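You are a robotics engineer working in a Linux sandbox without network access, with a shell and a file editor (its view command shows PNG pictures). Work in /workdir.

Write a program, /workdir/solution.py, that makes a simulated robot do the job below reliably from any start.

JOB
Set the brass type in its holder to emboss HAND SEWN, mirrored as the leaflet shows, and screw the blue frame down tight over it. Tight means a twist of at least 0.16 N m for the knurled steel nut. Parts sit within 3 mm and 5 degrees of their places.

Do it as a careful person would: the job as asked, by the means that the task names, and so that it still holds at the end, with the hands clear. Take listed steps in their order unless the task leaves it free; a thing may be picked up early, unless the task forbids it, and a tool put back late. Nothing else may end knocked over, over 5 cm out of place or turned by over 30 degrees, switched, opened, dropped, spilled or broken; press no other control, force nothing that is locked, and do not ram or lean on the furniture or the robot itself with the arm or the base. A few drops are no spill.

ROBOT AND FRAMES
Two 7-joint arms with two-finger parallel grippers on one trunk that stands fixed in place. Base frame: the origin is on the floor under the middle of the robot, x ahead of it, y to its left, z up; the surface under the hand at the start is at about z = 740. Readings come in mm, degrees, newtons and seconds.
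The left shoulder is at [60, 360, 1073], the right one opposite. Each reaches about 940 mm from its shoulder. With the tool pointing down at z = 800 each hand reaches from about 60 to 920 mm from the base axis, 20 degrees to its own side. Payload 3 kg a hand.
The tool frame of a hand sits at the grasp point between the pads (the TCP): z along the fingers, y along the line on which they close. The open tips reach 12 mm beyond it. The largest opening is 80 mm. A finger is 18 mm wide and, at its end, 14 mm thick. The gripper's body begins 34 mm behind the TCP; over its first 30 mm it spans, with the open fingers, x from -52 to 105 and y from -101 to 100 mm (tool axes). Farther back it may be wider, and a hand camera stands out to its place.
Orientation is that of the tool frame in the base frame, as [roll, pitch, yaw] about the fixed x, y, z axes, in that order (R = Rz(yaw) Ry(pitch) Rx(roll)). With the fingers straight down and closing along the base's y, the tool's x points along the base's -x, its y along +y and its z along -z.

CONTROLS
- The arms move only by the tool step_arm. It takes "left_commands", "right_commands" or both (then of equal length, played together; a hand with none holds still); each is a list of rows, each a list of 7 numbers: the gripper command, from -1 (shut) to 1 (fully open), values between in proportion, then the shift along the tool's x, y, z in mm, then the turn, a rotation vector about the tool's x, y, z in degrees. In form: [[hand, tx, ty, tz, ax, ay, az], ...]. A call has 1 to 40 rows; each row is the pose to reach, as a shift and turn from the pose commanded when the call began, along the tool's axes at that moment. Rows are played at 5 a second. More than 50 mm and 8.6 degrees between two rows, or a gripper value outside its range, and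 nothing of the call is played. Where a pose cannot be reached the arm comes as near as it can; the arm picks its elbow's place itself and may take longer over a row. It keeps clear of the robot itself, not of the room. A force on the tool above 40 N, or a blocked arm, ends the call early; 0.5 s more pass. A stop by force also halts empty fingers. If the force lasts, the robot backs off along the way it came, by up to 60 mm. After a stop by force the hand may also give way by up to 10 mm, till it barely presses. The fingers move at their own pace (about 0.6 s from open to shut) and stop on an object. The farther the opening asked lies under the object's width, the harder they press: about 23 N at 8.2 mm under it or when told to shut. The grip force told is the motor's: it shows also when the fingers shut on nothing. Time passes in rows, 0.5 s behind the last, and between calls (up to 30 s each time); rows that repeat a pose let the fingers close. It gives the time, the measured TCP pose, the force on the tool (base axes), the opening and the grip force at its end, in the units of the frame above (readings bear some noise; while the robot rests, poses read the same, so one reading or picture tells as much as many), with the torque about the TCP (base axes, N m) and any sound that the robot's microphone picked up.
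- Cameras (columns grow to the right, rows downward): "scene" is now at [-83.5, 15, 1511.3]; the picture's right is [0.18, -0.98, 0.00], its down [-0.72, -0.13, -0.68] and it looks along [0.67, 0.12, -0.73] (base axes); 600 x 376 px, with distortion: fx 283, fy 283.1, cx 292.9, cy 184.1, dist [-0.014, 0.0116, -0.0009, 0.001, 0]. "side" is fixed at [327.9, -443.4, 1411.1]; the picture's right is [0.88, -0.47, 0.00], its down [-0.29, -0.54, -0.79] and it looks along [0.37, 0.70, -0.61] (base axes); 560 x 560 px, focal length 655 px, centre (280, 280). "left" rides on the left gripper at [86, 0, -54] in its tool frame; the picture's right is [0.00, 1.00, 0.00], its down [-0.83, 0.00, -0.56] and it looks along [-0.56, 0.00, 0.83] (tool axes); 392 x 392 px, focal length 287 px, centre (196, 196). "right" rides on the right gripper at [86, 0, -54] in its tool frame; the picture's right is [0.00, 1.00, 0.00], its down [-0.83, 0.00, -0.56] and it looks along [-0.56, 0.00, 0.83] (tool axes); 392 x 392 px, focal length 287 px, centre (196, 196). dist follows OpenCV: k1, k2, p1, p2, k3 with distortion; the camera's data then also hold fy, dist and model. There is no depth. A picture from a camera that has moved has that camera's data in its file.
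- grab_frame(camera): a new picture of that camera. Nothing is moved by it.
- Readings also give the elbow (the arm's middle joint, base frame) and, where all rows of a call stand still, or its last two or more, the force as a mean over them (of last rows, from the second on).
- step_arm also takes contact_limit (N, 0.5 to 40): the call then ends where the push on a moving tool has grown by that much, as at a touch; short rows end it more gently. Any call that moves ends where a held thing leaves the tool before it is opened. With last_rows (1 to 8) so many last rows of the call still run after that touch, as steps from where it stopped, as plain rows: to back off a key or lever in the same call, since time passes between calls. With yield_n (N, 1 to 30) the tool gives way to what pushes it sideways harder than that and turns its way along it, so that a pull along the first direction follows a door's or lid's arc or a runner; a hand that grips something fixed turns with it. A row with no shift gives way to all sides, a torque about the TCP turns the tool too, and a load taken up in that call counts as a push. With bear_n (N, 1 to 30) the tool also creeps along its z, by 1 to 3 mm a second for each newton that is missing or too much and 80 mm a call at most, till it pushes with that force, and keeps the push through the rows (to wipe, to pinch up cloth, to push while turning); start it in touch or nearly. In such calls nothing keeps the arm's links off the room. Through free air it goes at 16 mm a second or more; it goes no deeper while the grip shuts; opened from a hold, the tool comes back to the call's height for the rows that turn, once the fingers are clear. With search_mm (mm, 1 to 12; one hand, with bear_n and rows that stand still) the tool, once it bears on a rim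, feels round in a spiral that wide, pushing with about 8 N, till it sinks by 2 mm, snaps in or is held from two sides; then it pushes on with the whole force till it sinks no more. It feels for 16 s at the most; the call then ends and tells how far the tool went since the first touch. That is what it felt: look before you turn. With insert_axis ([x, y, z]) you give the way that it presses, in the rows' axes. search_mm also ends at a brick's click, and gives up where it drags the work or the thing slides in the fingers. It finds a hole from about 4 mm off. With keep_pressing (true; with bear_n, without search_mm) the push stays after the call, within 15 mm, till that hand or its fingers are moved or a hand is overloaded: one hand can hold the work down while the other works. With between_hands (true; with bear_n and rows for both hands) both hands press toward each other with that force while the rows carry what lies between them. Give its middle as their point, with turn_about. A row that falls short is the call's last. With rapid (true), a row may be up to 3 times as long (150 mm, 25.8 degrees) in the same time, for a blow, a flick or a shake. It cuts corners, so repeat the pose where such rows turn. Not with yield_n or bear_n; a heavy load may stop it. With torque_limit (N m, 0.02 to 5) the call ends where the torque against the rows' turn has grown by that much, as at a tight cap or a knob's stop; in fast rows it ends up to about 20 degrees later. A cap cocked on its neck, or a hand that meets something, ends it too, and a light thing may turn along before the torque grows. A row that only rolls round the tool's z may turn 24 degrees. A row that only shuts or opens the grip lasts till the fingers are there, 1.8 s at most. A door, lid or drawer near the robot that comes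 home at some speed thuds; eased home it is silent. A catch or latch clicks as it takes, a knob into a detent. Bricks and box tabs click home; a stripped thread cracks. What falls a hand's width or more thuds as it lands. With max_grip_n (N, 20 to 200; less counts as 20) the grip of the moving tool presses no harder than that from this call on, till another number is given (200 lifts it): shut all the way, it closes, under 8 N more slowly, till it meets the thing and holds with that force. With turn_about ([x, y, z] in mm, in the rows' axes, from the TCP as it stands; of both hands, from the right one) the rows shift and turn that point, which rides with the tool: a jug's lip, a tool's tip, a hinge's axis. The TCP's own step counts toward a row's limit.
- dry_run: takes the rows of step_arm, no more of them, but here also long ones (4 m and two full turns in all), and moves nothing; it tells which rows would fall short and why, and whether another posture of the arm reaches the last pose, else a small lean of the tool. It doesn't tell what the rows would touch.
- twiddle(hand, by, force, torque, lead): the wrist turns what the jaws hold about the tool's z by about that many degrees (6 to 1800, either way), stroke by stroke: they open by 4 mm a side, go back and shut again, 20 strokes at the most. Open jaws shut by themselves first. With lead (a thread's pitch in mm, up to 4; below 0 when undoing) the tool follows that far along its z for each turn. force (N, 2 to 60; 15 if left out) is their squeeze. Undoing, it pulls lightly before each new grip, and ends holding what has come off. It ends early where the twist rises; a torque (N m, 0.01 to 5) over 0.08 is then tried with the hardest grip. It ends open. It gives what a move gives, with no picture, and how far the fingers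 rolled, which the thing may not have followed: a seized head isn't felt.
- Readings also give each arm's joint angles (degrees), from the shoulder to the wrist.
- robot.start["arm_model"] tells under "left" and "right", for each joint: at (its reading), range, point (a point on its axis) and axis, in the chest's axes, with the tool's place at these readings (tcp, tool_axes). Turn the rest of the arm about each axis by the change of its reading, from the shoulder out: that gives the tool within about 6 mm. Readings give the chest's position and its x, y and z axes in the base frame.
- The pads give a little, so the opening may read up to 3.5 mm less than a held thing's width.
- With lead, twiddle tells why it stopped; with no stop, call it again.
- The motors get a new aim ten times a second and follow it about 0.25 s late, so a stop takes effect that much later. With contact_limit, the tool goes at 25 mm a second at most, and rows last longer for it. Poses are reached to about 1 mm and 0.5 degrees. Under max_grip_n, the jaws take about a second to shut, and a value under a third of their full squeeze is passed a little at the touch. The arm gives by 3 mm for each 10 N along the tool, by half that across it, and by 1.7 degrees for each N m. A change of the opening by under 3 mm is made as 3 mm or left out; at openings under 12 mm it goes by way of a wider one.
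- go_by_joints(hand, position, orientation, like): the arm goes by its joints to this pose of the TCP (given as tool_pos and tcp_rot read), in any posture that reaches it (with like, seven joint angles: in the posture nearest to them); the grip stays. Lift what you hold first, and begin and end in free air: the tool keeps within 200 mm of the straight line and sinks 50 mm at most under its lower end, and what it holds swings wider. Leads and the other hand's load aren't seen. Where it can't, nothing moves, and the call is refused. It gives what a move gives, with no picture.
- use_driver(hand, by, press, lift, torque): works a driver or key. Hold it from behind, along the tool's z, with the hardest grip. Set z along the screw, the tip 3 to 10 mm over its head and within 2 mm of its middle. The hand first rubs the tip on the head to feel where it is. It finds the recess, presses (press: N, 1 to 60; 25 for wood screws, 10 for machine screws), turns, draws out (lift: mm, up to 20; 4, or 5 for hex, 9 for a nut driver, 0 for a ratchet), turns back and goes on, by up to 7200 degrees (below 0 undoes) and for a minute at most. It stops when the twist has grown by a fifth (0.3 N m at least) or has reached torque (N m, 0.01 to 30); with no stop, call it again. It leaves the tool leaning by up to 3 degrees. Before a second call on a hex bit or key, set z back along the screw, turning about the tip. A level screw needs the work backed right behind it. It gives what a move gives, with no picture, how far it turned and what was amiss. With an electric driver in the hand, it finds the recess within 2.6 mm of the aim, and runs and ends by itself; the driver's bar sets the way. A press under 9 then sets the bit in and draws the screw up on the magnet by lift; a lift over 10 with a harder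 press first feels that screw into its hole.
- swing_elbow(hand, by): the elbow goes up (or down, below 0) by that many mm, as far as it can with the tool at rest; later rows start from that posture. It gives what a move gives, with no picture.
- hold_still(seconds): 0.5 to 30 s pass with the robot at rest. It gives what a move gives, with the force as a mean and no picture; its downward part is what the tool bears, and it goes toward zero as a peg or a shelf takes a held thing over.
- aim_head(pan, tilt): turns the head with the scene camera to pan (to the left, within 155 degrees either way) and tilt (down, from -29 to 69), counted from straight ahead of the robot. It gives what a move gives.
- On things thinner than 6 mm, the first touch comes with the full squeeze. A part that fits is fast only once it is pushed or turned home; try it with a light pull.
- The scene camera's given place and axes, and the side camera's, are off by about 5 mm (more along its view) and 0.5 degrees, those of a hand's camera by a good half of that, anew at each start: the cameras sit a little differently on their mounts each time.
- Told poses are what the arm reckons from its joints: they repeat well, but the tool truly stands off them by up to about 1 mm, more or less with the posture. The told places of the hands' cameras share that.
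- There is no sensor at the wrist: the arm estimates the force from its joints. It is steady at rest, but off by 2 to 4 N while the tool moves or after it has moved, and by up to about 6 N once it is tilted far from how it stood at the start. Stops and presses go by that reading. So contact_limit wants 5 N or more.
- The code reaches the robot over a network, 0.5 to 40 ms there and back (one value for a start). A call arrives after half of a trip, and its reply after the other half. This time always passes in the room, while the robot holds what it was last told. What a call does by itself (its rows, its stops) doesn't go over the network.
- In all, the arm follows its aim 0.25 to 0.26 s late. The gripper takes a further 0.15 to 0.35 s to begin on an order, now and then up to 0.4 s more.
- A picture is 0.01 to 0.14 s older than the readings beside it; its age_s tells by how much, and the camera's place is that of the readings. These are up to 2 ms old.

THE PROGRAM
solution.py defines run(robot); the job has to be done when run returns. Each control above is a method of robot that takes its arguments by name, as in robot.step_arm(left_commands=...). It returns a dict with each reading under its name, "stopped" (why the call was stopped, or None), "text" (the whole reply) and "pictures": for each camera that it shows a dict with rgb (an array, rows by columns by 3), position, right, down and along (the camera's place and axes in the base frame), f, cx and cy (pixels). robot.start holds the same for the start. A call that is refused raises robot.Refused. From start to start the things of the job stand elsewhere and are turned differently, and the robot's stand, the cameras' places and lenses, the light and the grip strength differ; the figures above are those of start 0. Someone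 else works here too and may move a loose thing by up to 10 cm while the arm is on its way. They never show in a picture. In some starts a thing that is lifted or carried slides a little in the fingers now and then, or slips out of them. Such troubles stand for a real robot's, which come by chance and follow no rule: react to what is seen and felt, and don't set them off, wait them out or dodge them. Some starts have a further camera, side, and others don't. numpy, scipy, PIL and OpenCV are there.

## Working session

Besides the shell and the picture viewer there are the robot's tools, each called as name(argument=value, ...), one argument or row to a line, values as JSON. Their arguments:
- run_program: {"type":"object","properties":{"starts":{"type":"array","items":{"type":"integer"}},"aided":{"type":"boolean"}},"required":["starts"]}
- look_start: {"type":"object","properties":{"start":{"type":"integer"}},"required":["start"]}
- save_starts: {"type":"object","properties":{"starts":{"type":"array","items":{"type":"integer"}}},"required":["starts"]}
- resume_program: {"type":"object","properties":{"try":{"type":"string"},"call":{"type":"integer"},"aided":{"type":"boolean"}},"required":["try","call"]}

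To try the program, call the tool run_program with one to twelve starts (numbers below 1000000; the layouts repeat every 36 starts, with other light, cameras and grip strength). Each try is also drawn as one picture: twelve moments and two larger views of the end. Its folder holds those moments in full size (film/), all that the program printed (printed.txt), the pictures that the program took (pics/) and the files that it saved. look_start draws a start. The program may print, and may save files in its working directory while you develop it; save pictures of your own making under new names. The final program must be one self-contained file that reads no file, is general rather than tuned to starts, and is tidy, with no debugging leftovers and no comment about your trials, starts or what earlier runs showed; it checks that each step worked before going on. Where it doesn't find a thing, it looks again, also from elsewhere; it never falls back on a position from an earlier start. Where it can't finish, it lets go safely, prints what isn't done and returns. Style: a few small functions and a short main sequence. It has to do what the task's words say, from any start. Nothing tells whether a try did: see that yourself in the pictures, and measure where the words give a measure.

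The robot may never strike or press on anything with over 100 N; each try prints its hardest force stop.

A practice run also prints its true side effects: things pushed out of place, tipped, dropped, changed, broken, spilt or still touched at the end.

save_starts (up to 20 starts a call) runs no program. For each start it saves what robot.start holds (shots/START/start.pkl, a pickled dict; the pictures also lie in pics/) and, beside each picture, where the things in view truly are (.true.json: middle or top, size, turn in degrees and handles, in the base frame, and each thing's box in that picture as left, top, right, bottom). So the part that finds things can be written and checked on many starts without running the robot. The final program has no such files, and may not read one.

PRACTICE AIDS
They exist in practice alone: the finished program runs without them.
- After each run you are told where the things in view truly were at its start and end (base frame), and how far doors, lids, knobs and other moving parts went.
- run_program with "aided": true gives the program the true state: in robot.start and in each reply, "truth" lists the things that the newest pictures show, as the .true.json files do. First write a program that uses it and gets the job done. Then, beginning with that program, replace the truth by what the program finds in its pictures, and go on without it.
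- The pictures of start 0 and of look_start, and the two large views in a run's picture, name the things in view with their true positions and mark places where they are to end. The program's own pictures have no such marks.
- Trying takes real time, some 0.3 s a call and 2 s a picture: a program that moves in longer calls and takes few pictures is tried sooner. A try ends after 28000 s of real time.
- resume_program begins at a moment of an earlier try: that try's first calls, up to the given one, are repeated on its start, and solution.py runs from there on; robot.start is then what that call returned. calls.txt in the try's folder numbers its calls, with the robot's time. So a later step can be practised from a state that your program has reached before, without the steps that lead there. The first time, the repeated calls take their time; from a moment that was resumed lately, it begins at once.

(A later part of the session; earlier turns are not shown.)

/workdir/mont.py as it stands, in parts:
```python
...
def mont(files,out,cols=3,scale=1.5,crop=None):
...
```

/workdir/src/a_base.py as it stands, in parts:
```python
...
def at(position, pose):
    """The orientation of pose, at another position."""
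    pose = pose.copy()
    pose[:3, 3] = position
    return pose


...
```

```bash
cd /workdir && cat geo.py ba.py mont.py; nproc; free -g; python3 -c "import cv2, scipy, numpy; print(cv2.__version__, scipy.__version__, numpy.__version__)"
```

```text
import numpy as np, cv2, pickle
from scipy.spatial.transform import Rotation as Rot
from scipy.ndimage import map_coordinates
from scipy.optimize import least_squares
def Rz(a): return Rot.from_euler('z',a,degrees=True).as_matrix()
def rect(a,b,z,c=(0,0)):
    P=[(c[0]+sx*a/2,c[1]+sy*b/2,z) for sx,sy in((-1,-1),(1,-1),(1,1),(-1,1))]
    return [(P[i],P[(i+1)%4]) for i in range(4)]
def posts(a,b,z0,z1): return [((sx*a/2,sy*b/2,z0),(sx*a/2,sy*b/2,z1)) for sx in(-1,1) for sy in(-1,1)]
def circ(r,z,c=(0,0),n=16):
    t=np.arange(n+1)*2*np.pi/n; r=r/np.cos(np.pi/n)
    P=[(c[0]+r*np.cos(x),c[1]+r*np.sin(x),z) for x in t]
    return [(P[i],P[i+1]) for i in range(n)]
def box(a,b,z0,z1,c=(0,0)): return ((c[0]-a/2,c[1]-b/2,z0),(c[0]+a/2,c[1]+b/2,z1))
def holder(d):
    L,W,H,cl,cw,cd,sx,sr,sh=[d[k] for k in 'L W H cl cw cd sx sr sh'.split()]
    E=rect(L,W,H)+rect(cl,cw,H)+rect(cl,cw,H-cd)+circ(sr,sh,(sx,0),8)+circ(sr,sh,(-sx,0),8)
    B=[box(L,(W-cw)/2,0,H,(0,s*(W+cw)/4)) for s in(-1,1)]+[box((L-cl)/2,W,0,H,(s*(L+cl)/4,0)) for s in(-1,1)]
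    return E,B
def frame(d):
    L,W,H,cl,cw,sx,sr=[d[k] for k in 'fL fW fH fcl fcw fsx fsr'.split()]
    E=[((-L/2+8,s*W/2,H),(L/2-8,s*W/2,H)) for s in(-1,1)]+[((s*L/2,-W/2+8,H),(s*L/2,W/2-8,H)) for s in(-1,1)]+rect(cl,cw,H)+circ(sr,H,(sx,0),8)+circ(sr,H,(-sx,0),8)
    return E,[]
def block(d,n):
    w=d['w'+n]; F,fh,D,h=d['F'],d['fh'],d['D'],d['hb'] if n=='_' else d['h']
    E=rect(w,F,0)+posts(w,F,0,fh)+posts(w,D,fh,h)+rect(w,D,h)
    for s in(-1,1):
        E+=[((-w/2,s*F/2,fh),(w/2,s*F/2,fh)),((-w/2,s*D/2,fh),(w/2,s*D/2,fh))]
    return E,[box(w,F,0,fh),box(w,D,0,h)]
def visible(P,c,B):
    ok=np.ones(len(P),bool); d=c-P
    for lo,hi in B:
        lo=np.array(lo)+.15;hi=np.array(hi)-.15
        with np.errstate(all='ignore'):
            a=(lo-P)/d;b=(hi-P)/d
        t0=np.minimum(a,b).max(1);t1=np.maximum(a,b).min(1)
        ok&=~((t0<t1)&(t1>0))
    return ok
def cam(p,cal):
    R=np.c_[p['right'],p['down'],p['along']]
    return np.array(p['position'])+R@cal[:3], R@Rot.from_rotvec(cal[3:6],degrees=True).as_matrix()
def proj(p,cal,X):
    c,R=cam(p,cal); q=(X-c)@R
    return q[:,:2]/q[:,2:]*p['f']+[p['cx']-.5,p['cy']-.5]
def fingers(uv): return (uv[:,1]>280)&(np.abs(uv[:,0]-196)>105)
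def search(p,uv,nrm,rng):
    img=p.setdefault('g',np.sqrt(cv2.GaussianBlur(p['rgb'].astype(np.float32),(0,0),.5)+4))
    s=np.arange(-rng-.5,rng+.6,.25); t=np.c_[-nrm[:,1],nrm[:,0]]
    pr=0
    for k in(-1,0,1):
        q=uv[:,None]+nrm[:,None]*s[None,:,None]+k*t[:,None]
        pr=pr+cv2.remap(img,q[...,0].astype('f'),q[...,1].astype('f'),cv2.INTER_CUBIC)/3
    g=np.linalg.norm(pr[:,4:]-pr[:,:-4],axis=2); s=s[2:-2]
    i=(g*np.exp(-.5*(s/rng)**2)).argmax(1); r=np.arange(len(i))
    for _ in range(3):
        i=np.clip(i,1,len(s)-2); i=i+(g[r,i+1]>g[r,i])*1-(g[r,i-1]>g[r,i])*1*(g[r,i+1]<=g[r,i])
    ok=(i>0)&(i<len(s)-1); i=np.clip(i,1,len(s)-2)
    a,b,c=g[r,i-1],g[r,i],g[r,i+1]
    return s[i]+.25*np.clip(.5*(a-c)/(a-2*b+c-1e-9),-1,1), ok&(b>.35), b
from geo import *
from mont import mont
P=pickle.load(open('runs/004_start0/pics.pkl','rb'))+pickle.load(open('runs/005_start0/pics.pkl','rb'))[5:]
d=dict(L=289,W=50,H=22.8,cl=187,cw=29,cd=10.8,sx=128,sr=2.8,sh=37,fL=285,fW=44,fH=19,fcl=186,fcw=23,fsx=128,fsr=3.6,F=27,fh=10,D=21,h=29.5,hb=26,wd=14,wN=16,wW=25,wH=17,wS=16,w_=12,wE=16)
objs=[('holder',[717.5,248.7,-92],740,list(range(9,15))+list(range(38,47))),('frame',[619,236,-88],740,[9,15,16,47,48,49,50])]
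for k,(n,x,y,a,z) in enumerate([('d',556,261,-153,740),('N',516,305,-90,740),('W',539,481,-140,740),('H',561,563,79,740),('S',737,690,121,740),('_',726,576,12,748),('d',763,452,-122,748)]):
    objs.append((n,[x,y,a],z,list(range(17+3*k,20+3*k))+{0:[69],1:[54,55,56],2:[57,58,59],3:[67],4:[68]}.get(k,[])))
objs.append(('E',[497,26,153],740,[60,61,62]))
keys=list(d)
x0=np.r_[np.zeros(6),[d[k] for k in keys],np.concatenate([o[1] for o in objs])].astype(float)
def unpack(x): return x[:6],dict(zip(keys,x[6:6+len(keys)])),x[6+len(keys):].reshape(-1,3)
def model(n,d): return holder(d) if n=='holder' else frame(d) if n=='frame' else block(d,n)
def pts(E,idx,t):
    E=np.array(E,float); return E[idx,0]*(1-t[:,None])+E[idx,1]*t[:,None], E[idx,1]-E[idx,0]
x=x0.copy(); x[:6]=[-1,-1.6,3,-.14,0,.28]
for it,(rng,free) in enumerate([(5,0),(4,0),(4,0),(4,1),(3,1),(3,1),(2,1),(2,1),(1.5,1),(1.5,1)]):
    cal,dd,ps=unpack(x); obs=[]
    for j,(n,_,z,vs) in enumerate(objs):
        E,B=model(n,dd); Ea=np.array(E,float); ln=np.linalg.norm(Ea[:,1]-Ea[:,0],axis=1)
        m=np.maximum(1,np.minimum(ln/2.,25).astype(int)); idx=np.repeat(np.arange(len(E)),m); t=np.concatenate([(np.arange(k)+.5)/k for k in m])
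        Q,T=pts(E,idx,t); R=Rz(ps[j,2]); o=np.r_[ps[j,:2],z]
        for v in vs:
            p=P[v]; c,_=cam(p,cal); uv=proj(p,cal,Q@R.T+o); tv=proj(p,cal,(Q+.001*T)@R.T+o)-uv; tv/=np.linalg.norm(tv,axis=1)[:,None]; nr=np.c_[-tv[:,1],tv[:,0]]
            ok=visible(Q,(c-o)@R,B)&(uv.min(1)>6)&(uv.max(1)<385)&~fingers(uv)
            s,g,_=search(p,uv[ok],nr[ok],rng)
            obs.append((j,v,idx[ok][g],t[ok][g],(uv[ok]+nr[ok]*s[:,None])[g],nr[ok][g]))
    def res(x):
        cal,dd,ps=unpack(x); out=[]; M=[np.array(model(o[0],dd)[0],float) for o in objs]
        for j,v,idx,t,tg,nr in obs:
            Q,_=pts(M[j],idx,t); out.append(((proj(P[v],cal,Q@Rz(ps[j,2]).T+np.r_[ps[j,:2],objs[j][2]])-tg)*nr).sum(1))
        w=np.r_[[.1]*3,[1]*3,[.1 if free else 30]*len(keys),[1]*(3*len(objs))]
        return np.r_[np.concatenate(out),(x-x0)*w]
    r=least_squares(res,x,loss='soft_l1',f_scale=.4,max_nfev=8); x=r.x
cal,dd,ps=unpack(x); print(np.round(cal,2),{k:round(float(v),2) for k,v in dd.items()},np.round(ps,1),np.median(abs(r.fun)))
pickle.dump((cal,dd,ps),open('ba0.pkl','wb'))
ims=[]
for j,v,idx,t,tg,nr in obs:
    if v in (38,39,41,47,49,54,55,57,58,60,61,45):
        K=6; im=cv2.resize(P[v]['rgb'],None,fx=K,fy=K,interpolation=cv2.INTER_CUBIC)
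        Q,_=pts(model(objs[j][0],dd)[0],idx,t); uv=proj(P[v],cal,Q@Rz(ps[j,2]).T+np.r_[ps[j,:2],objs[j][2]])
        for u in uv: cv2.circle(im,tuple(int(a) for a in (u+.5)*K),2,(255,0,0),-1)
        ims.append(im[146*K:246*K,146*K:246*K] if j>1 else cv2.resize(im[116*K:276*K,116*K:276*K],(100*K,100*K),interpolation=cv2.INTER_AREA))
mont(ims,'v/a.png',4,.7)
import sys
from PIL import Image
def mont(files,out,cols=3,scale=1.5,crop=None):
    ims=[f if not isinstance(f,str) else Image.open(f).convert('RGB') for f in files]
    ims=[Image.fromarray(i) if not isinstance(i,Image.Image) else i for i in ims]
    if crop: ims=[i.crop(crop) for i in ims]
    ims=[i.resize((int(i.width*scale),int(i.height*scale)),Image.LANCZOS) for i in ims]
    w=max(i.width for i in ims);h=max(i.height for i in ims)
    W=Image.new('RGB',(w*cols,h*((len(ims)+cols-1)//cols)))
    for k,i in enumerate(ims): W.paste(i,((k%cols)*w,(k//cols)*h))
    W.save(out)
if __name__=='__main__':
    mont(sys.argv[4:],sys.argv[1],int(sys.argv[2]),float(sys.argv[3]))
2
               total        used        free      shared  buff/cache   available
Mem:               3           0           3           0           0           3
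Swap:              0           0           0
4.12.0 1.16.1 2.3.5
```

```bash
cd /workdir && python3 -c "
import pickle
from mont import mont
P,T=pickle.load(open('runs/012_start40/data.pkl','rb'))
for t in T: print(t)
print(len(P))
mont([p['rgb'] for p in P[:60] if p['tag']=='survey'],'v/a.png',4,1.2)
mont([p['rgb'] for p in P if p['tag']!='survey'][:24],'v/b.png',6,0.8)
"
```

```text
{'name': 'type holder', 'centre': [763.0, 152.0, 758.0], 'size': [289.0, 147.0, 37.0], 'yaw': -84.0, 'tilt': 0, 'foot_top_z': [740.0, 777.0]}
{'name': 'diamond type block', 'centre': [552.0, 283.0, 756.0], 'size': [14.0, 27.0, 32.0], 'yaw': 101.0, 'tilt': 0, 'foot_top_z': [740.0, 772.0]}
{'name': 'letter n type block', 'centre': [561.0, 534.0, 756.0], 'size': [16.0, 27.0, 32.0], 'yaw': -179.0, 'tilt': 0, 'foot_top_z': [740.0, 772.0]}
{'name': 'letter w type block', 'centre': [478.0, 359.0, 756.0], 'size': [25.0, 27.0, 32.0], 'yaw': 118.0, 'tilt': 0, 'foot_top_z': [740.0, 772.0]}
{'name': 'letter e type block', 'centre': [510.0, -40.0, 756.0], 'size': [16.0, 27.0, 32.0], 'yaw': -24.0, 'tilt': 0, 'foot_top_z': [740.0, 772.0]}
{'name': 'letter s type block', 'centre': [644.0, 511.0, 748.0], 'size': [16.0, 27.0, 32.0], 'yaw': -164.0, 'tilt': 90, 'foot_top_z': [740.0, 756.0]}
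{'name': 'blank space block', 'centre': [685.0, 361.0, 761.0], 'size': [12.0, 27.0, 26.0], 'yaw': -20.0, 'tilt': 0, 'foot_top_z': [748.0, 774.0]}
{'name': 'letter d type block', 'centre': [823.0, -29.0, 749.0], 'size': [18.0, 27.0, 32.0], 'yaw': -178.0, 'tilt': 90, 'foot_top_z': [740.0, 757.0]}
{'name': 'letter n type block', 'centre': [546.0, 396.0, 756.0], 'size': [16.0, 27.0, 32.0], 'yaw': -78.0, 'tilt': 0, 'foot_top_z': [740.0, 772.0]}
{'name': 'letter a type block', 'centre': [513.0, 175.0, 756.0], 'size': [19.0, 27.0, 32.0], 'yaw': 64.0, 'tilt': 0, 'foot_top_z': [740.0, 772.0]}
{'name': 'letter h type block', 'centre': [792.0, 429.0, 764.0], 'size': [17.0, 27.0, 32.0], 'yaw': 167.0, 'tilt': 0, 'foot_top_z': [748.0, 780.0]}
{'name': 'diamond type block', 'centre': [504.0, 125.0, 756.0], 'size': [14.0, 27.0, 32.0], 'yaw': 34.0, 'tilt': 0, 'foot_top_z': [740.0, 772.0]}
{'name': 'blue clamp frame', 'centre': [618.0, 145.0, 756.0], 'size': [285.0, 44.0, 5.0], 'yaw': -86.0, 'tilt': 0, 'foot_top_z': [754.0, 759.0]}
{'name': 'knurled steel nut', 'centre': [501.0, -147.0, 745.0], 'size': [22.0, 21.0, 11.0], 'yaw': -29.0, 'tilt': 0, 'foot_top_z': [740.0, 751.0]}
{'name': 'knurled steel nut', 'centre': [520.0, -220.0, 745.0], 'size': [22.0, 21.0, 11.0], 'yaw': -95.0, 'tilt': 0, 'foot_top_z': [740.0, 751.0]}
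{'name': 'letter b type block', 'centre': [645.0, 405.0, 764.0], 'size': [18.0, 27.0, 32.0], 'yaw': -90.0, 'tilt': 0, 'foot_top_z': [748.0, 780.0]}
{'name': 'frame rest', 'centre': [618.0, 145.0, 747.0], 'size': [225.0, 52.0, 14.0], 'yaw': -86.0, 'tilt': 0, 'foot_top_z': [740.0, 754.0]}
{'name': 'letter m type block', 'centre': [645.0, -105.0, 764.0], 'size': [20.0, 27.0, 32.0], 'yaw': -90.0, 'tilt': 0, 'foot_top_z': [748.0, 780.0]}
{'name': 'black bead', 'centre': [655.0, -315.0, 757.0], 'size': [28.0, 27.0, 18.0], 'yaw': 90.0, 'tilt': 0, 'foot_top_z': [748.0, 766.0]}
{'name': 'letter t type block', 'centre': [705.0, -105.0, 764.0], 'size': [15.0, 27.0, 32.0], 'yaw': -90.0, 'tilt': 0, 'foot_top_z': [748.0, 780.0]}
{'name': 'bare handle rod', 'centre': [665.0, -570.0, 860.0], 'size': [26.0, 20.0, 224.0], 'yaw': -90.0, 'tilt': 0, 'foot_top_z': [748.0, 972.0]}
{'name': 'type board', 'centre': [705.0, 405.0, 744.0], 'size': [156.0, 180.0, 8.0], 'yaw': -90.0, 'tilt': 0, 'foot_top_z': [740.0, 748.0]}
38
```

View /workdir/v/a.png

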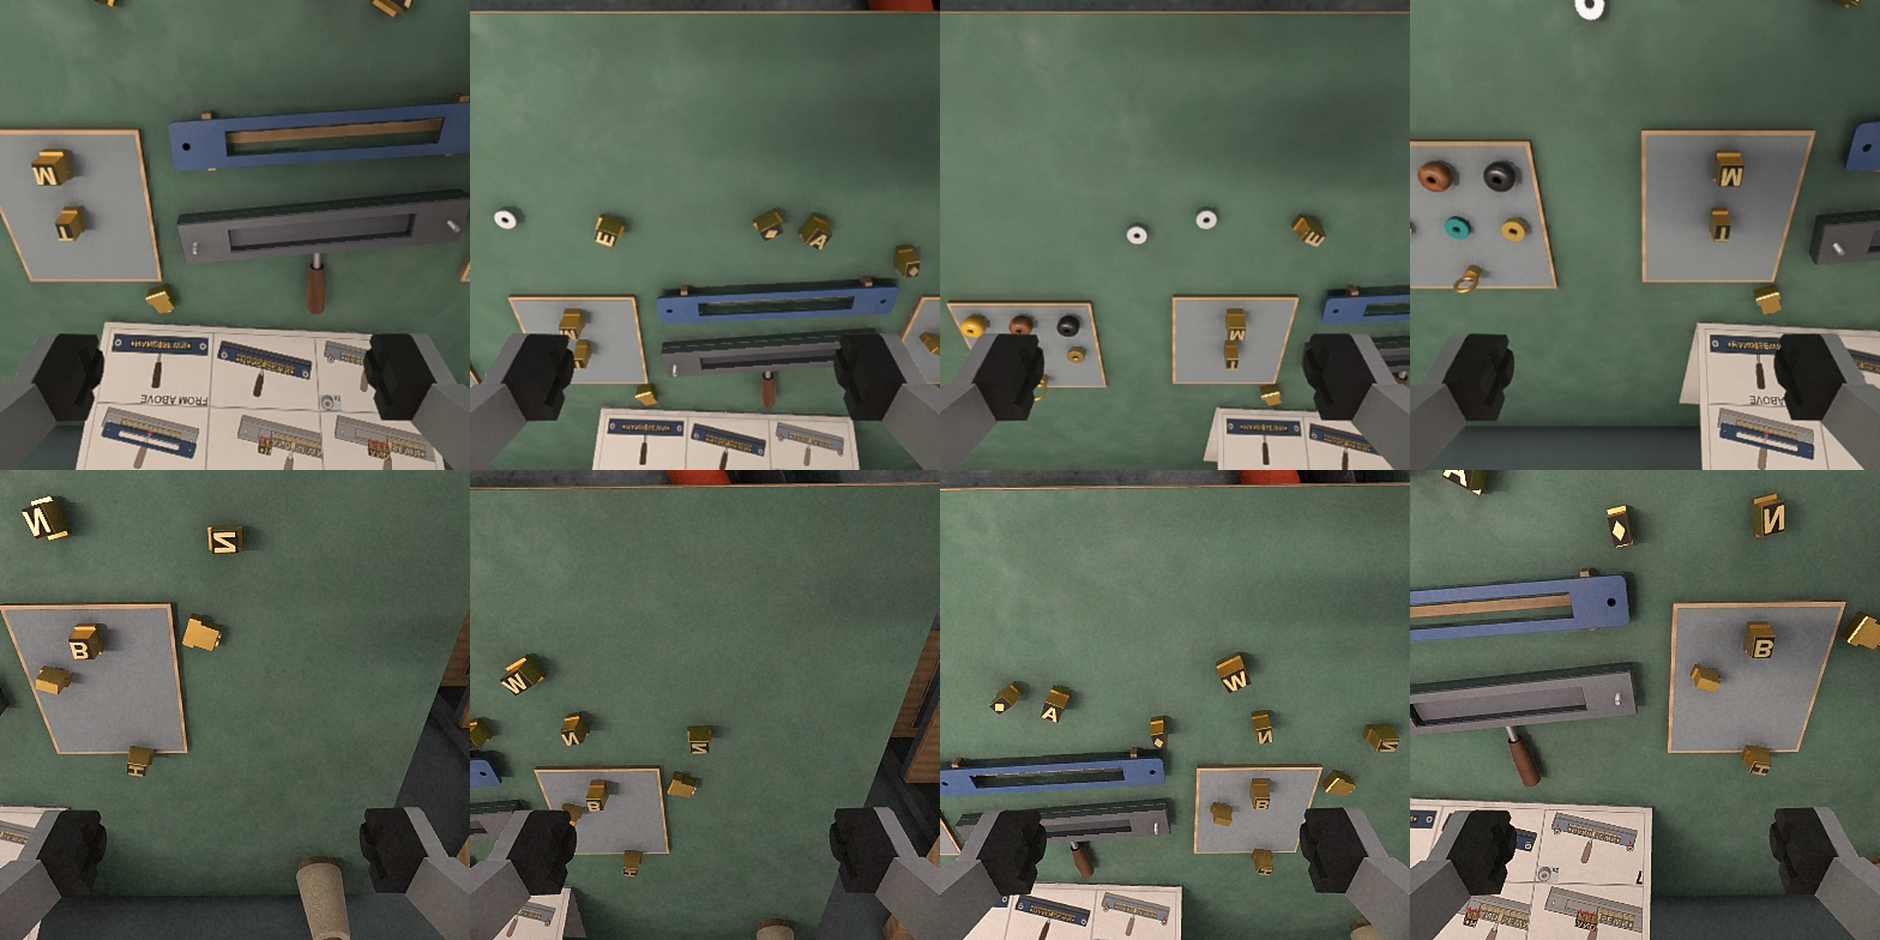

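View /workdir/v/b.png

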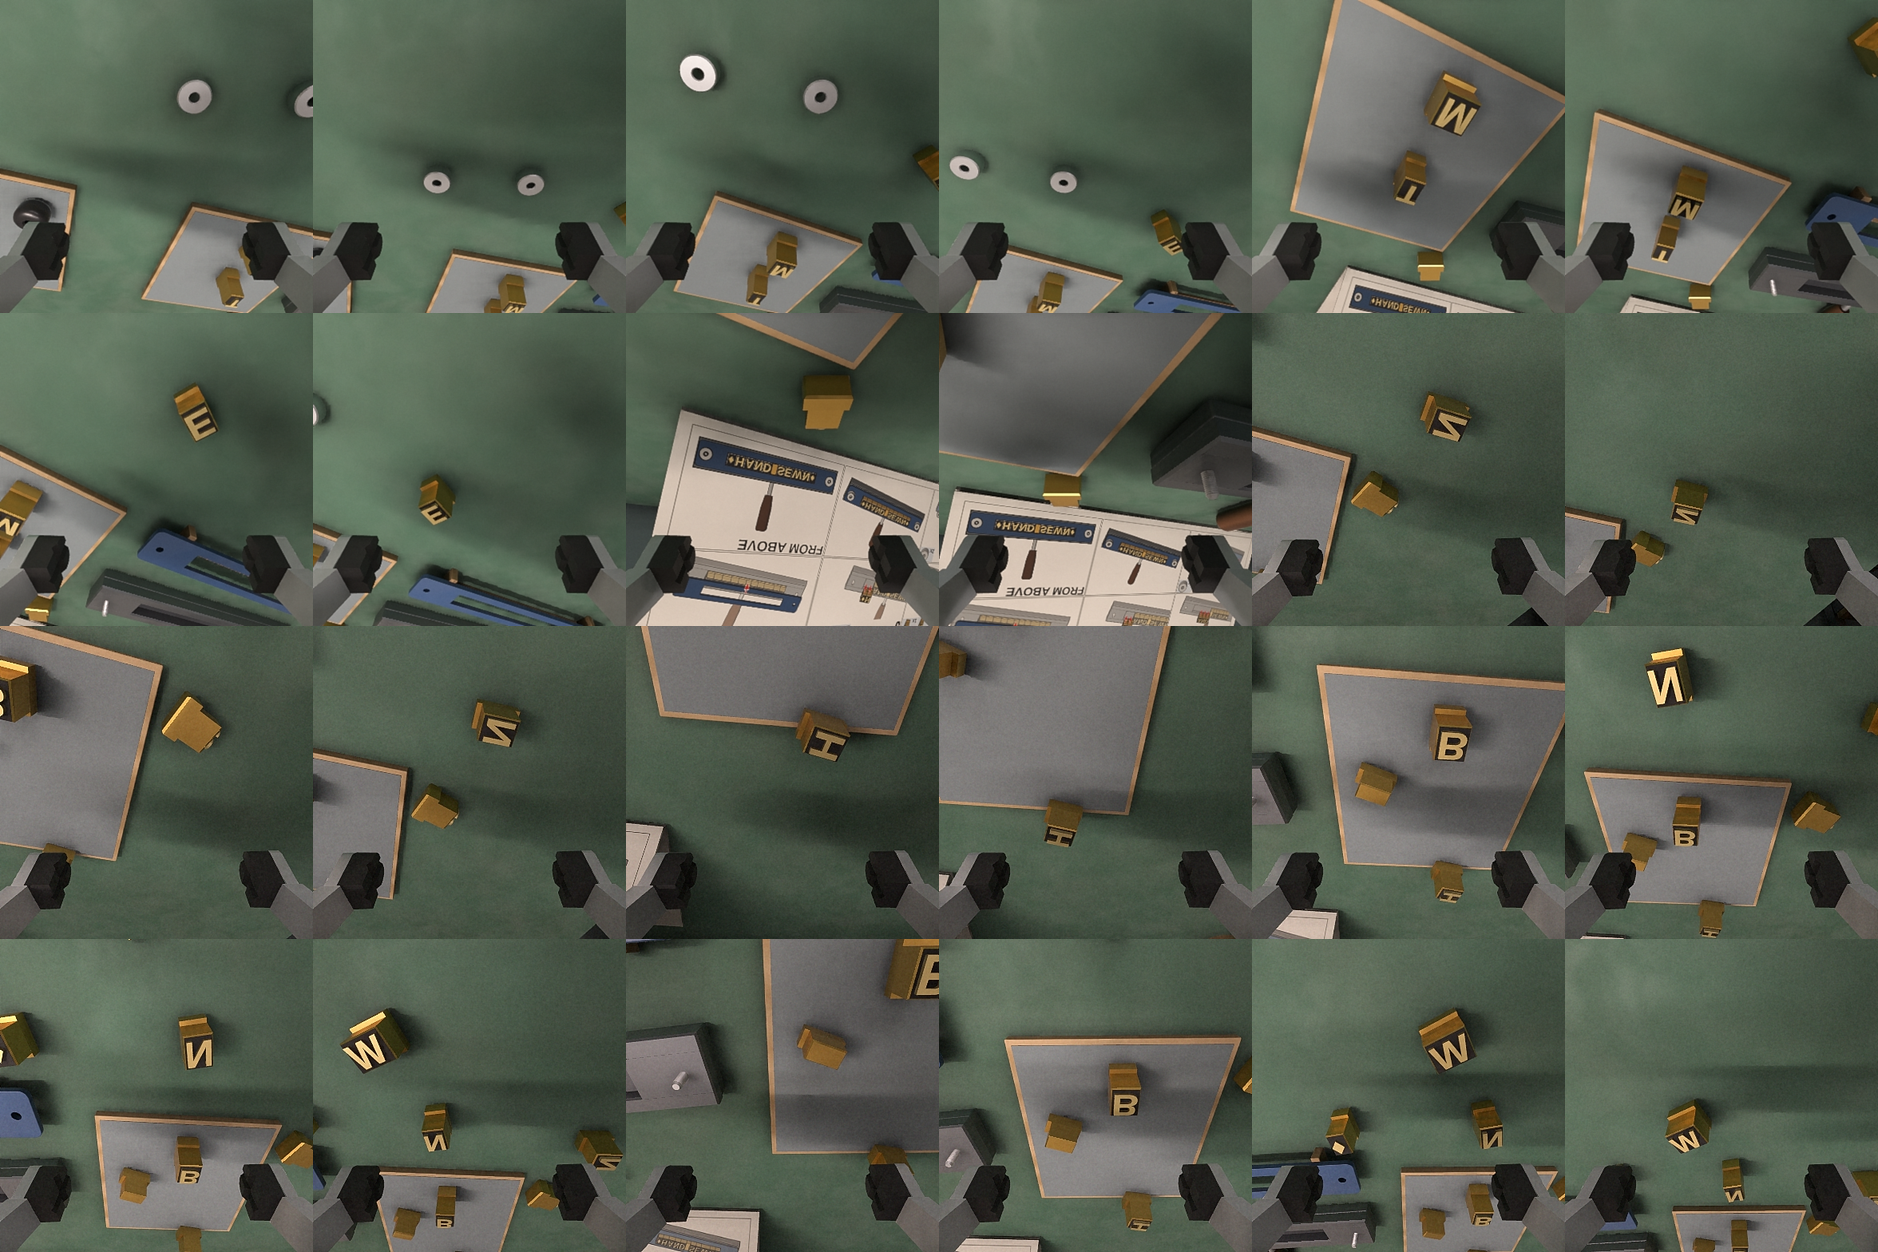

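```bash
cd /workdir
cat > t1.py <<'E'
import pickle,numpy as np,cv2,glob
from mont import mont
ims=[]
for f in sorted(glob.glob('runs/012_start*/data.pkl')):
    P,T=pickle.load(open(f,'rb'))
    for k,p in enumerate([p for p in P if p['tag']=='survey']):
        if k in(0,3,7):
            ims.append(p['rgb'])
        if k in (1,6):
            a=p['rgb'][20:150].reshape(-1,3).astype(float); print(f[5:16],p['arm'],np.median(a,0),np.round(np.median(a[:,[0,2]]/a[:,1:2],0),3),p['f'],p['cx'],p['cy'])
mont(ims,'v/a.png',6,.8)
E
python3 t1.py
```

```text
012_start37 right [ 93. 120. 109.] [0.767 0.91 ] 287.2 196.0 196.0
012_start37 left [102. 132. 119.] [0.771 0.905] 287.2 196.0 196.0
012_start40 right [ 92. 110.  91.] [0.832 0.823] 287.2 196.0 196.0
012_start40 left [102. 119.  99.] [0.855 0.83 ] 287.2 196.0 196.0
012_start41 right [ 94. 118. 104.] [0.794 0.887] 287.2 196.0 196.0
012_start41 left [ 84. 112. 101.] [0.75  0.907] 287.2 196.0 196.0
012_start42 right [102. 125. 109.] [0.815 0.875] 287.2 196.0 196.0
012_start42 left [ 96. 123. 113.] [0.775 0.924] 287.2 196.0 196.0
012_start45 right [ 83. 115. 106.] [0.72  0.918] 287.2 196.0 196.0
012_start45 left [ 81. 106.  95.] [0.76  0.893] 287.2 196.0 196.0
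012_start56 right [ 90. 125. 118.] [0.723 0.943] 287.2 196.0 196.0
012_start56 left [ 89. 124. 117.] [0.716 0.939] 287.2 196.0 196.0
012_start58 right [ 99. 122. 102.] [0.798 0.835] 287.2 196.0 196.0
012_start58 left [104. 138. 118.] [0.752 0.863] 287.2 196.0 196.0
012_start66 right [ 82. 107.  98.] [0.762 0.915] 287.2 196.0 196.0
012_start66 left [ 86. 117. 110.] [0.731 0.939] 287.2 196.0 196.0
012_start69 right [ 83. 109. 101.] [0.746 0.917] 287.2 196.0 196.0
012_start69 left [ 84. 113. 107.] [0.742 0.947] 287.2 196.0 196.0
```

View /workdir/v/a.png

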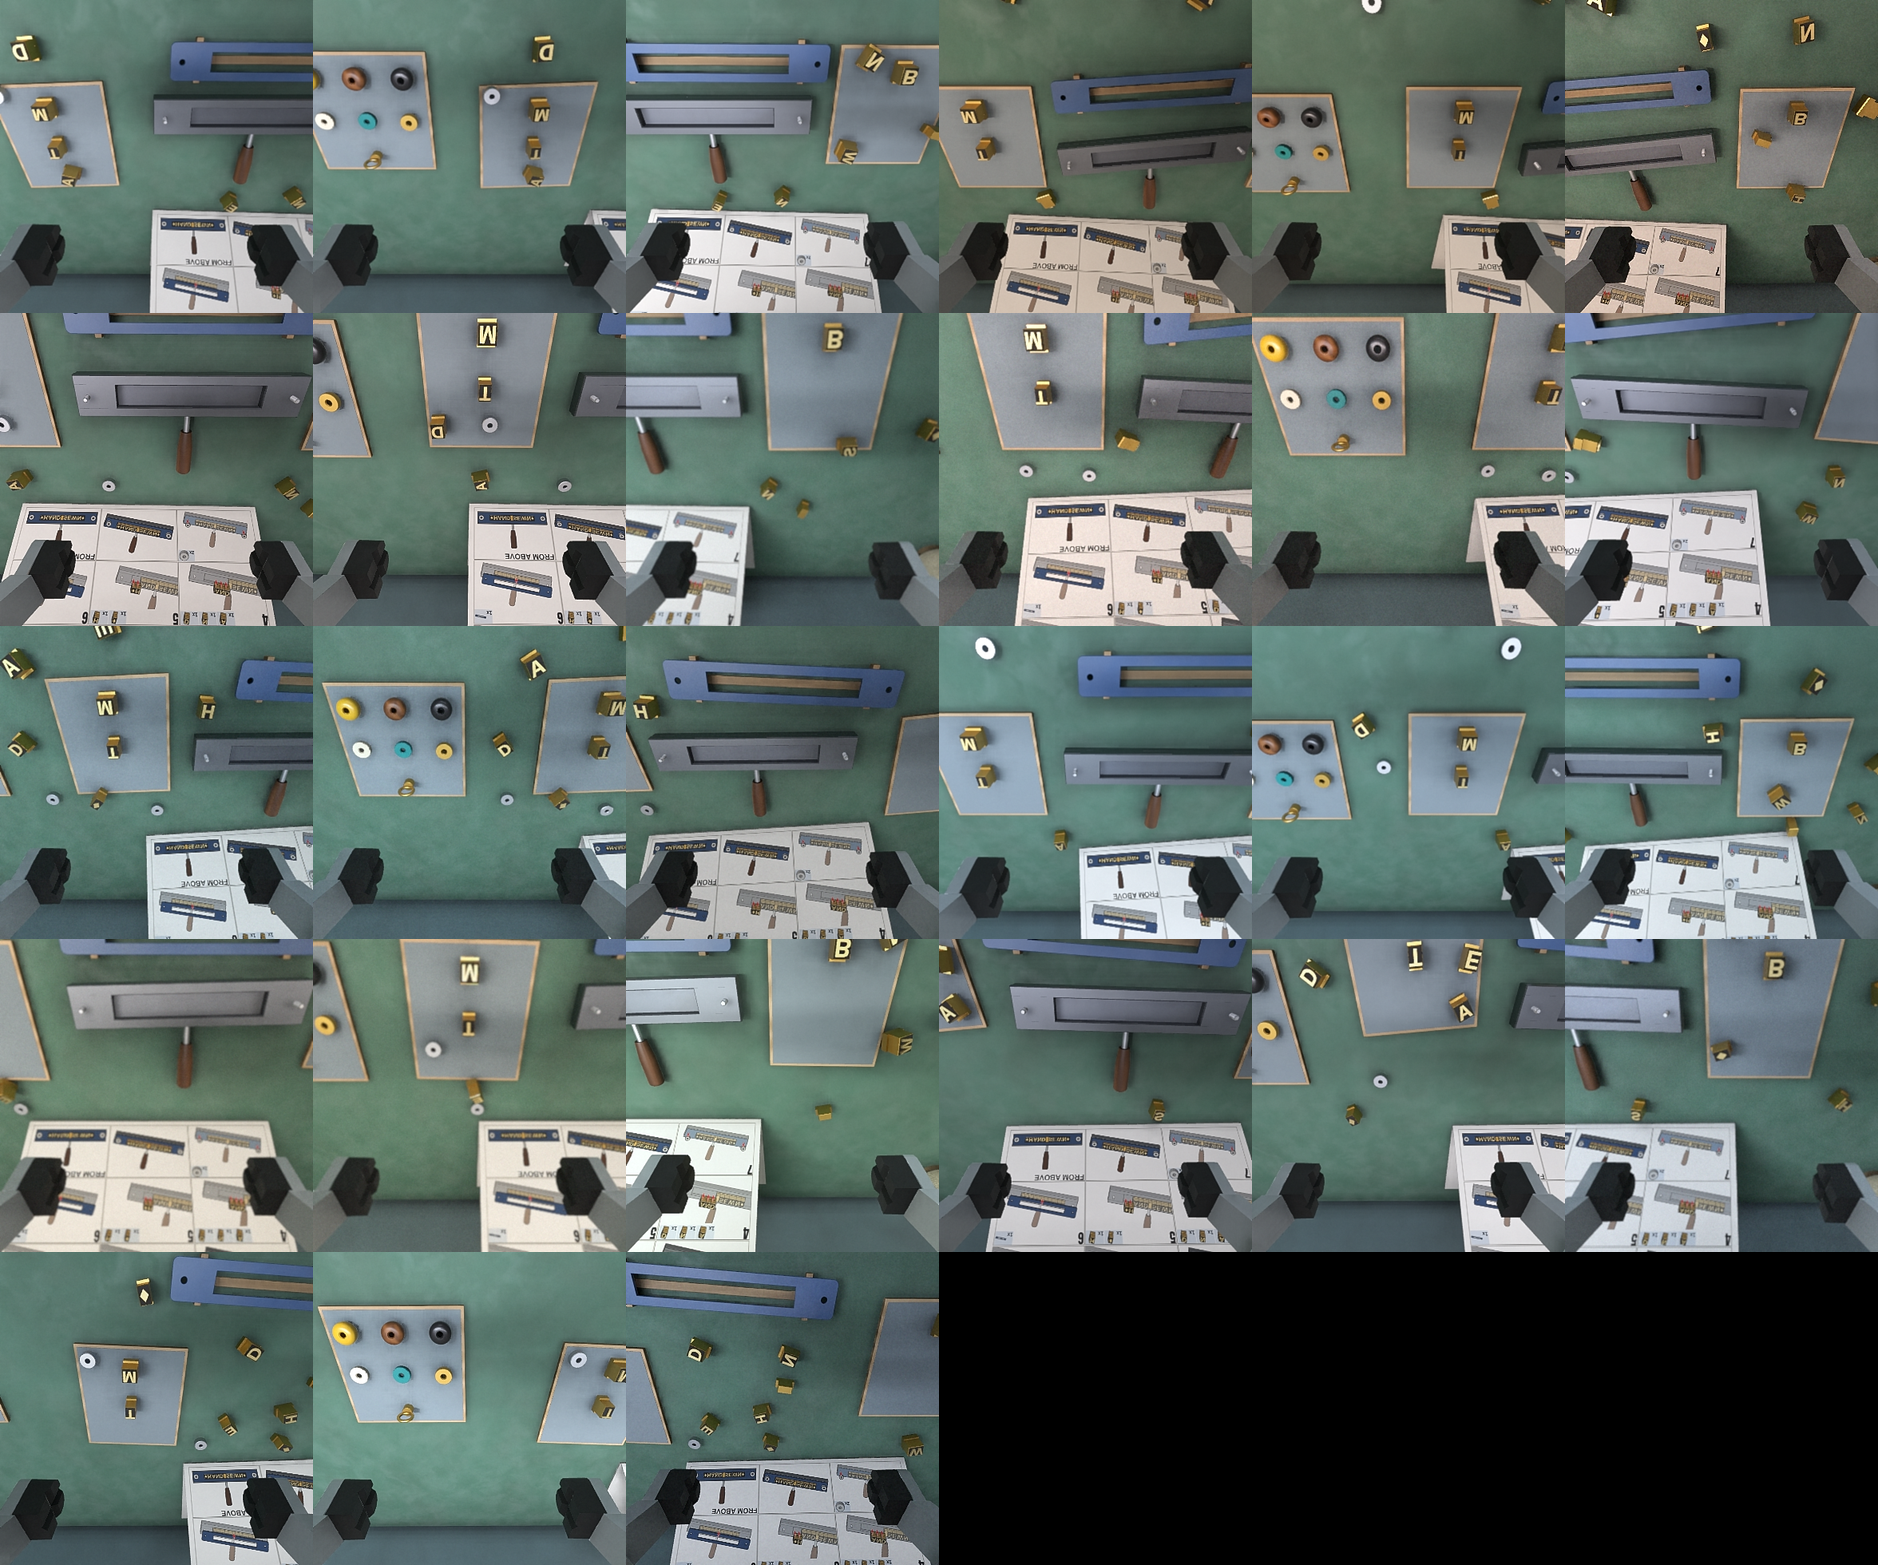

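```bash
cd /workdir && cat > t1.py <<'E'
import pickle,numpy as np,cv2,glob
from mont import mont
H=[]
for f in sorted(glob.glob('runs/012_start*/data.pkl'))[:6]:
    P,T=pickle.load(open(f,'rb'))
    for arm in('left',):
        S=[p for p in P if p['arm']==arm]
        a=S[1]['rgb'][20:150].reshape(-1,3).astype(float)
        g=np.array([.77,1,.9])/np.median(a/a[:,1:2],0)
        X=np.concatenate([cv2.GaussianBlur(p['rgb'].astype('f'),(0,0),.7)[:280].reshape(-1,3)*g for p in S])+3
        ab=np.log(X[:,[0,2]]/X[:,1:2])
        ix=np.clip(((ab[:,0]+.6)*300),0,449).astype(int); iy=np.clip(((.8-ab[:,1])*200),0,499).astype(int)
        n=np.zeros((500,450)); c=np.zeros((500,450,3)); np.add.at(n,(iy,ix),1); np.add.at(c,(iy,ix),X)
        im=c/np.maximum(n,1)[...,None]; im=im/np.maximum(im.max(2,keepdims=True),1)*np.clip(np.log(n+1)/5,0,1)[...,None]*255
        im=im.astype(np.uint8).copy()
        for v in np.arange(-.6,.9,.2): cv2.line(im,(int((v+.6)*300),0),(int((v+.6)*300),499),(60,60,60),1); cv2.putText(im,'%.1f'%v,(int((v+.6)*300),12),0,.4,(255,255,255))
        for v in np.arange(-1.6,.8,.2): cv2.line(im,(0,int((.8-v)*200)),(449,int((.8-v)*200)),(60,60,60),1); cv2.putText(im,'%.1f'%v,(0,int((.8-v)*200)),0,.4,(255,255,255))
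        H.append(im)
mont(H,'v/a.png',3,1.1)
E
python3 t1.py; python3 - <<'E'
import json,glob
seen={}
for f in glob.glob('/workdir/shots/*/pics/*scene.true.json'):
    d=json.load(open(f)); d=d if isinstance(d,list) else d.get('things',d)
    for t in d:
        seen.setdefault(t['name'],[]).append(t)
import numpy as np
for k,v in seen.items():
    c=np.array([t['centre'] for t in v]); print(k,len(v),v[0]['size'],c.min(0),c.max(0))
E
```

```text
type holder 36 [289.0, 147.0, 37.0] [413.  95. 758.] [777. 304. 758.]
diamond type block 72 [14.0, 27.0, 32.0] [ 368. -271.  747.] [883. 665. 764.]
letter n type block 72 [16.0, 27.0, 32.0] [347.  71. 748.] [887. 701. 764.]
letter w type block 36 [25.0, 27.0, 32.0] [396. 106. 756.] [913. 607. 764.]
letter e type block 36 [16.0, 27.0, 32.0] [ 350. -236.  748.] [889. 279. 764.]
letter s type block 36 [16.0, 27.0, 32.0] [350. 121. 748.] [837. 690. 764.]
blank space block 36 [12.0, 27.0, 26.0] [389. 107. 753.] [812. 627. 761.]
letter d type block 36 [18.0, 27.0, 32.0] [ 351. -289.  749.] [916. 199. 764.]
letter a type block 36 [19.0, 27.0, 32.0] [ 370. -260.  749.] [881. 244. 764.]
letter h type block 36 [17.0, 27.0, 32.0] [351. -32. 756.] [920. 653. 764.]
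blue clamp frame 36 [285.0, 44.0, 5.0] [499.  82. 756.] [624. 310. 756.]
knurled steel nut 72 [22.0, 21.0, 11.0] [ 363. -246.  745.] [853. 299. 753.]
letter m type block 20 [20.0, 27.0, 32.0] [ 503. -164.  764.] [715.  45. 764.]
letter b type block 14 [18.0, 27.0, 32.0] [531. 338. 764.] [651. 555. 764.]
stamp leaflet 1 [420.0, 193.0, 265.0] [885.  49. 873.] [885.  49. 873.]
letter t type block 1 [15.0, 27.0, 32.0] [605.  -5. 764.] [605.  -5. 764.]
```

View /workdir/v/a.png

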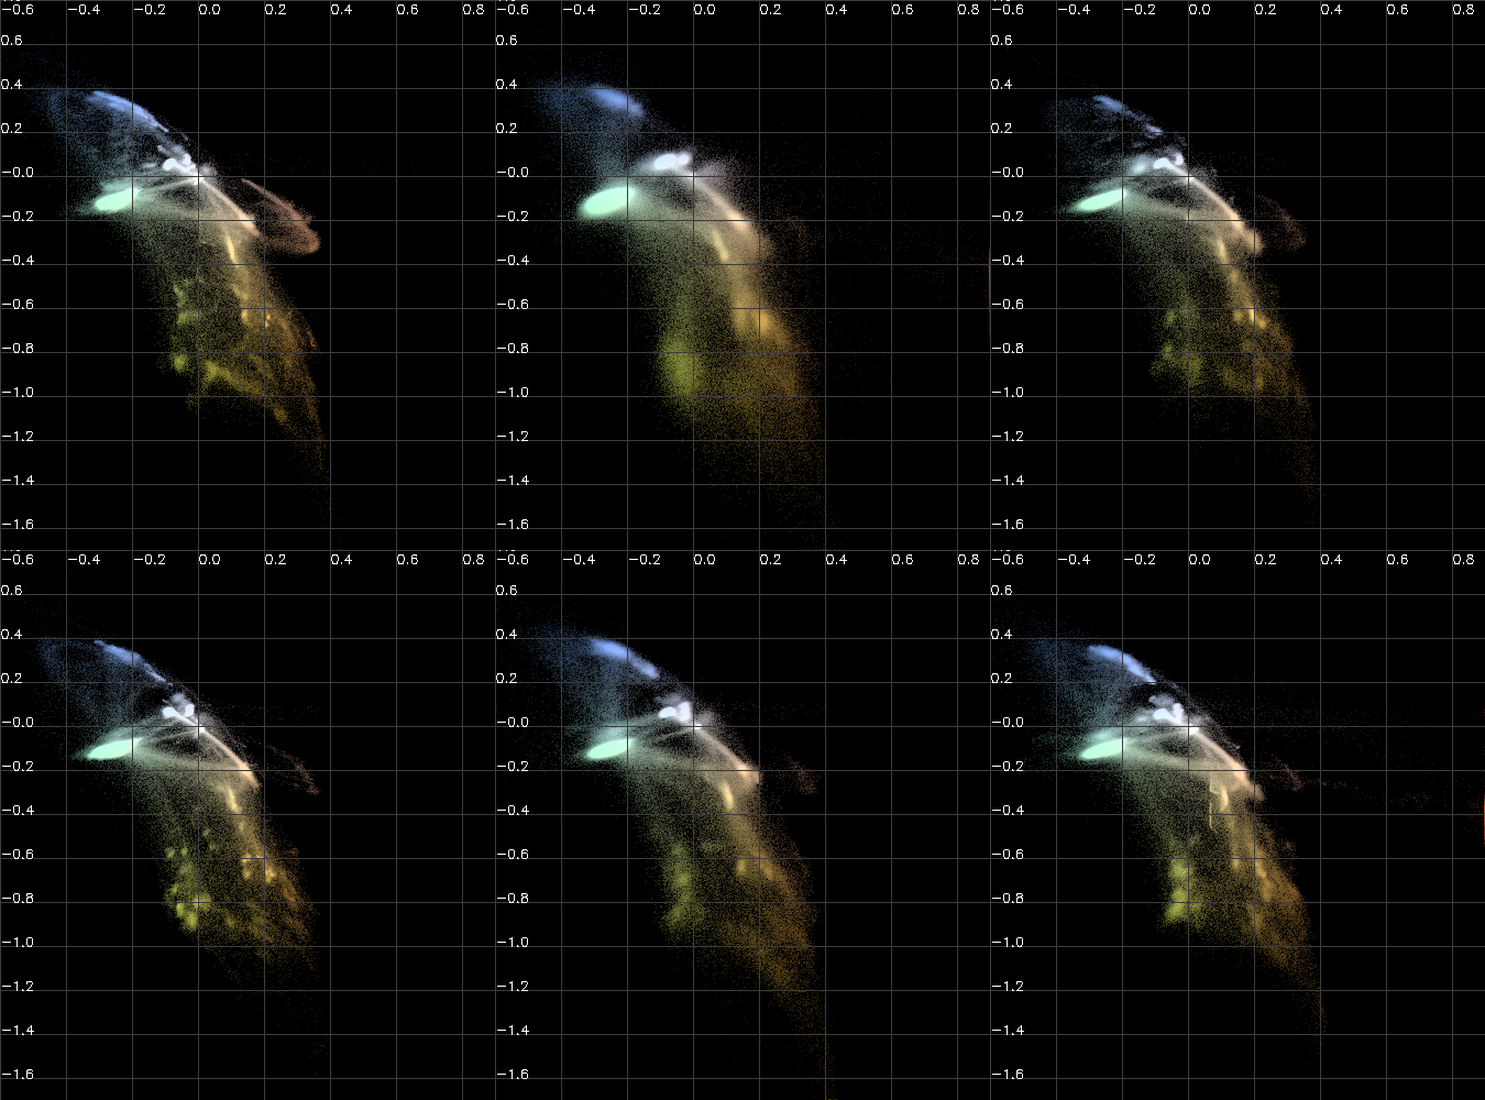

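```bash
cd /workdir && python3 - <<'E'
import json,glob,numpy as np,os
from mont import mont
rows=[]
for s in range(36):
    d=json.load(open(glob.glob(f'shots/{s}/pics/*scene.true.json')[0])); d=d if isinstance(d,list) else d.get('things',d)
    h=[t for t in d if t['name']=='type holder'][0]['centre']
    P=[t for t in d if 'block' in t['name'] or 'nut' in t['name']]
    dy=np.array([t['centre'][1]-h[1] for t in P]); dx=np.array([t['centre'][0]-h[0] for t in P])
    rows.append((s,dy.min(),dy.max(),dx.max()))
print([(r[0],int(r[1]),int(r[2]),int(r[3])) for r in rows])
mont([glob.glob(f'shots/{s}/pics/*scene.png')[0] for s in range(0,36,2)],'v/a.png',3,1.0,crop=(0,20,600,260))
E
```

```text
[(0, -379, 443, 66), (1, -351, 324, 119), (2, -409, 379, 135), (3, -334, 413, 155), (4, -372, 382, 60), (5, -325, 405, 152), (6, -387, 382, 150), (7, -377, 402, 62), (8, -315, 325, 117), (9, -391, 335, 69), (10, -382, 326, 103), (11, -367, 408, 143), (12, -379, 406, 151), (13, -363, 423, 115), (14, -390, 397, 110), (15, -277, 367, 87), (16, -328, 374, 153), (17, -374, 353, 139), (18, -306, 358, 140), (19, -385, 412, 182), (20, -399, 381, 109), (21, -353, 373, 166), (22, -330, 424, 129), (23, -382, 354, 91), (24, -371, 403, 190), (25, -373, 319, 165), (26, -355, 363, 199), (27, -382, 363, 148), (28, -305, 360, 88), (29, -298, 453, 142), (30, -391, 394, 124), (31, -358, 306, 167), (32, -392, 283, 102), (33, -214, 447, 393), (34, -241, 430, 85), (35, -356, 401, 96)]
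```

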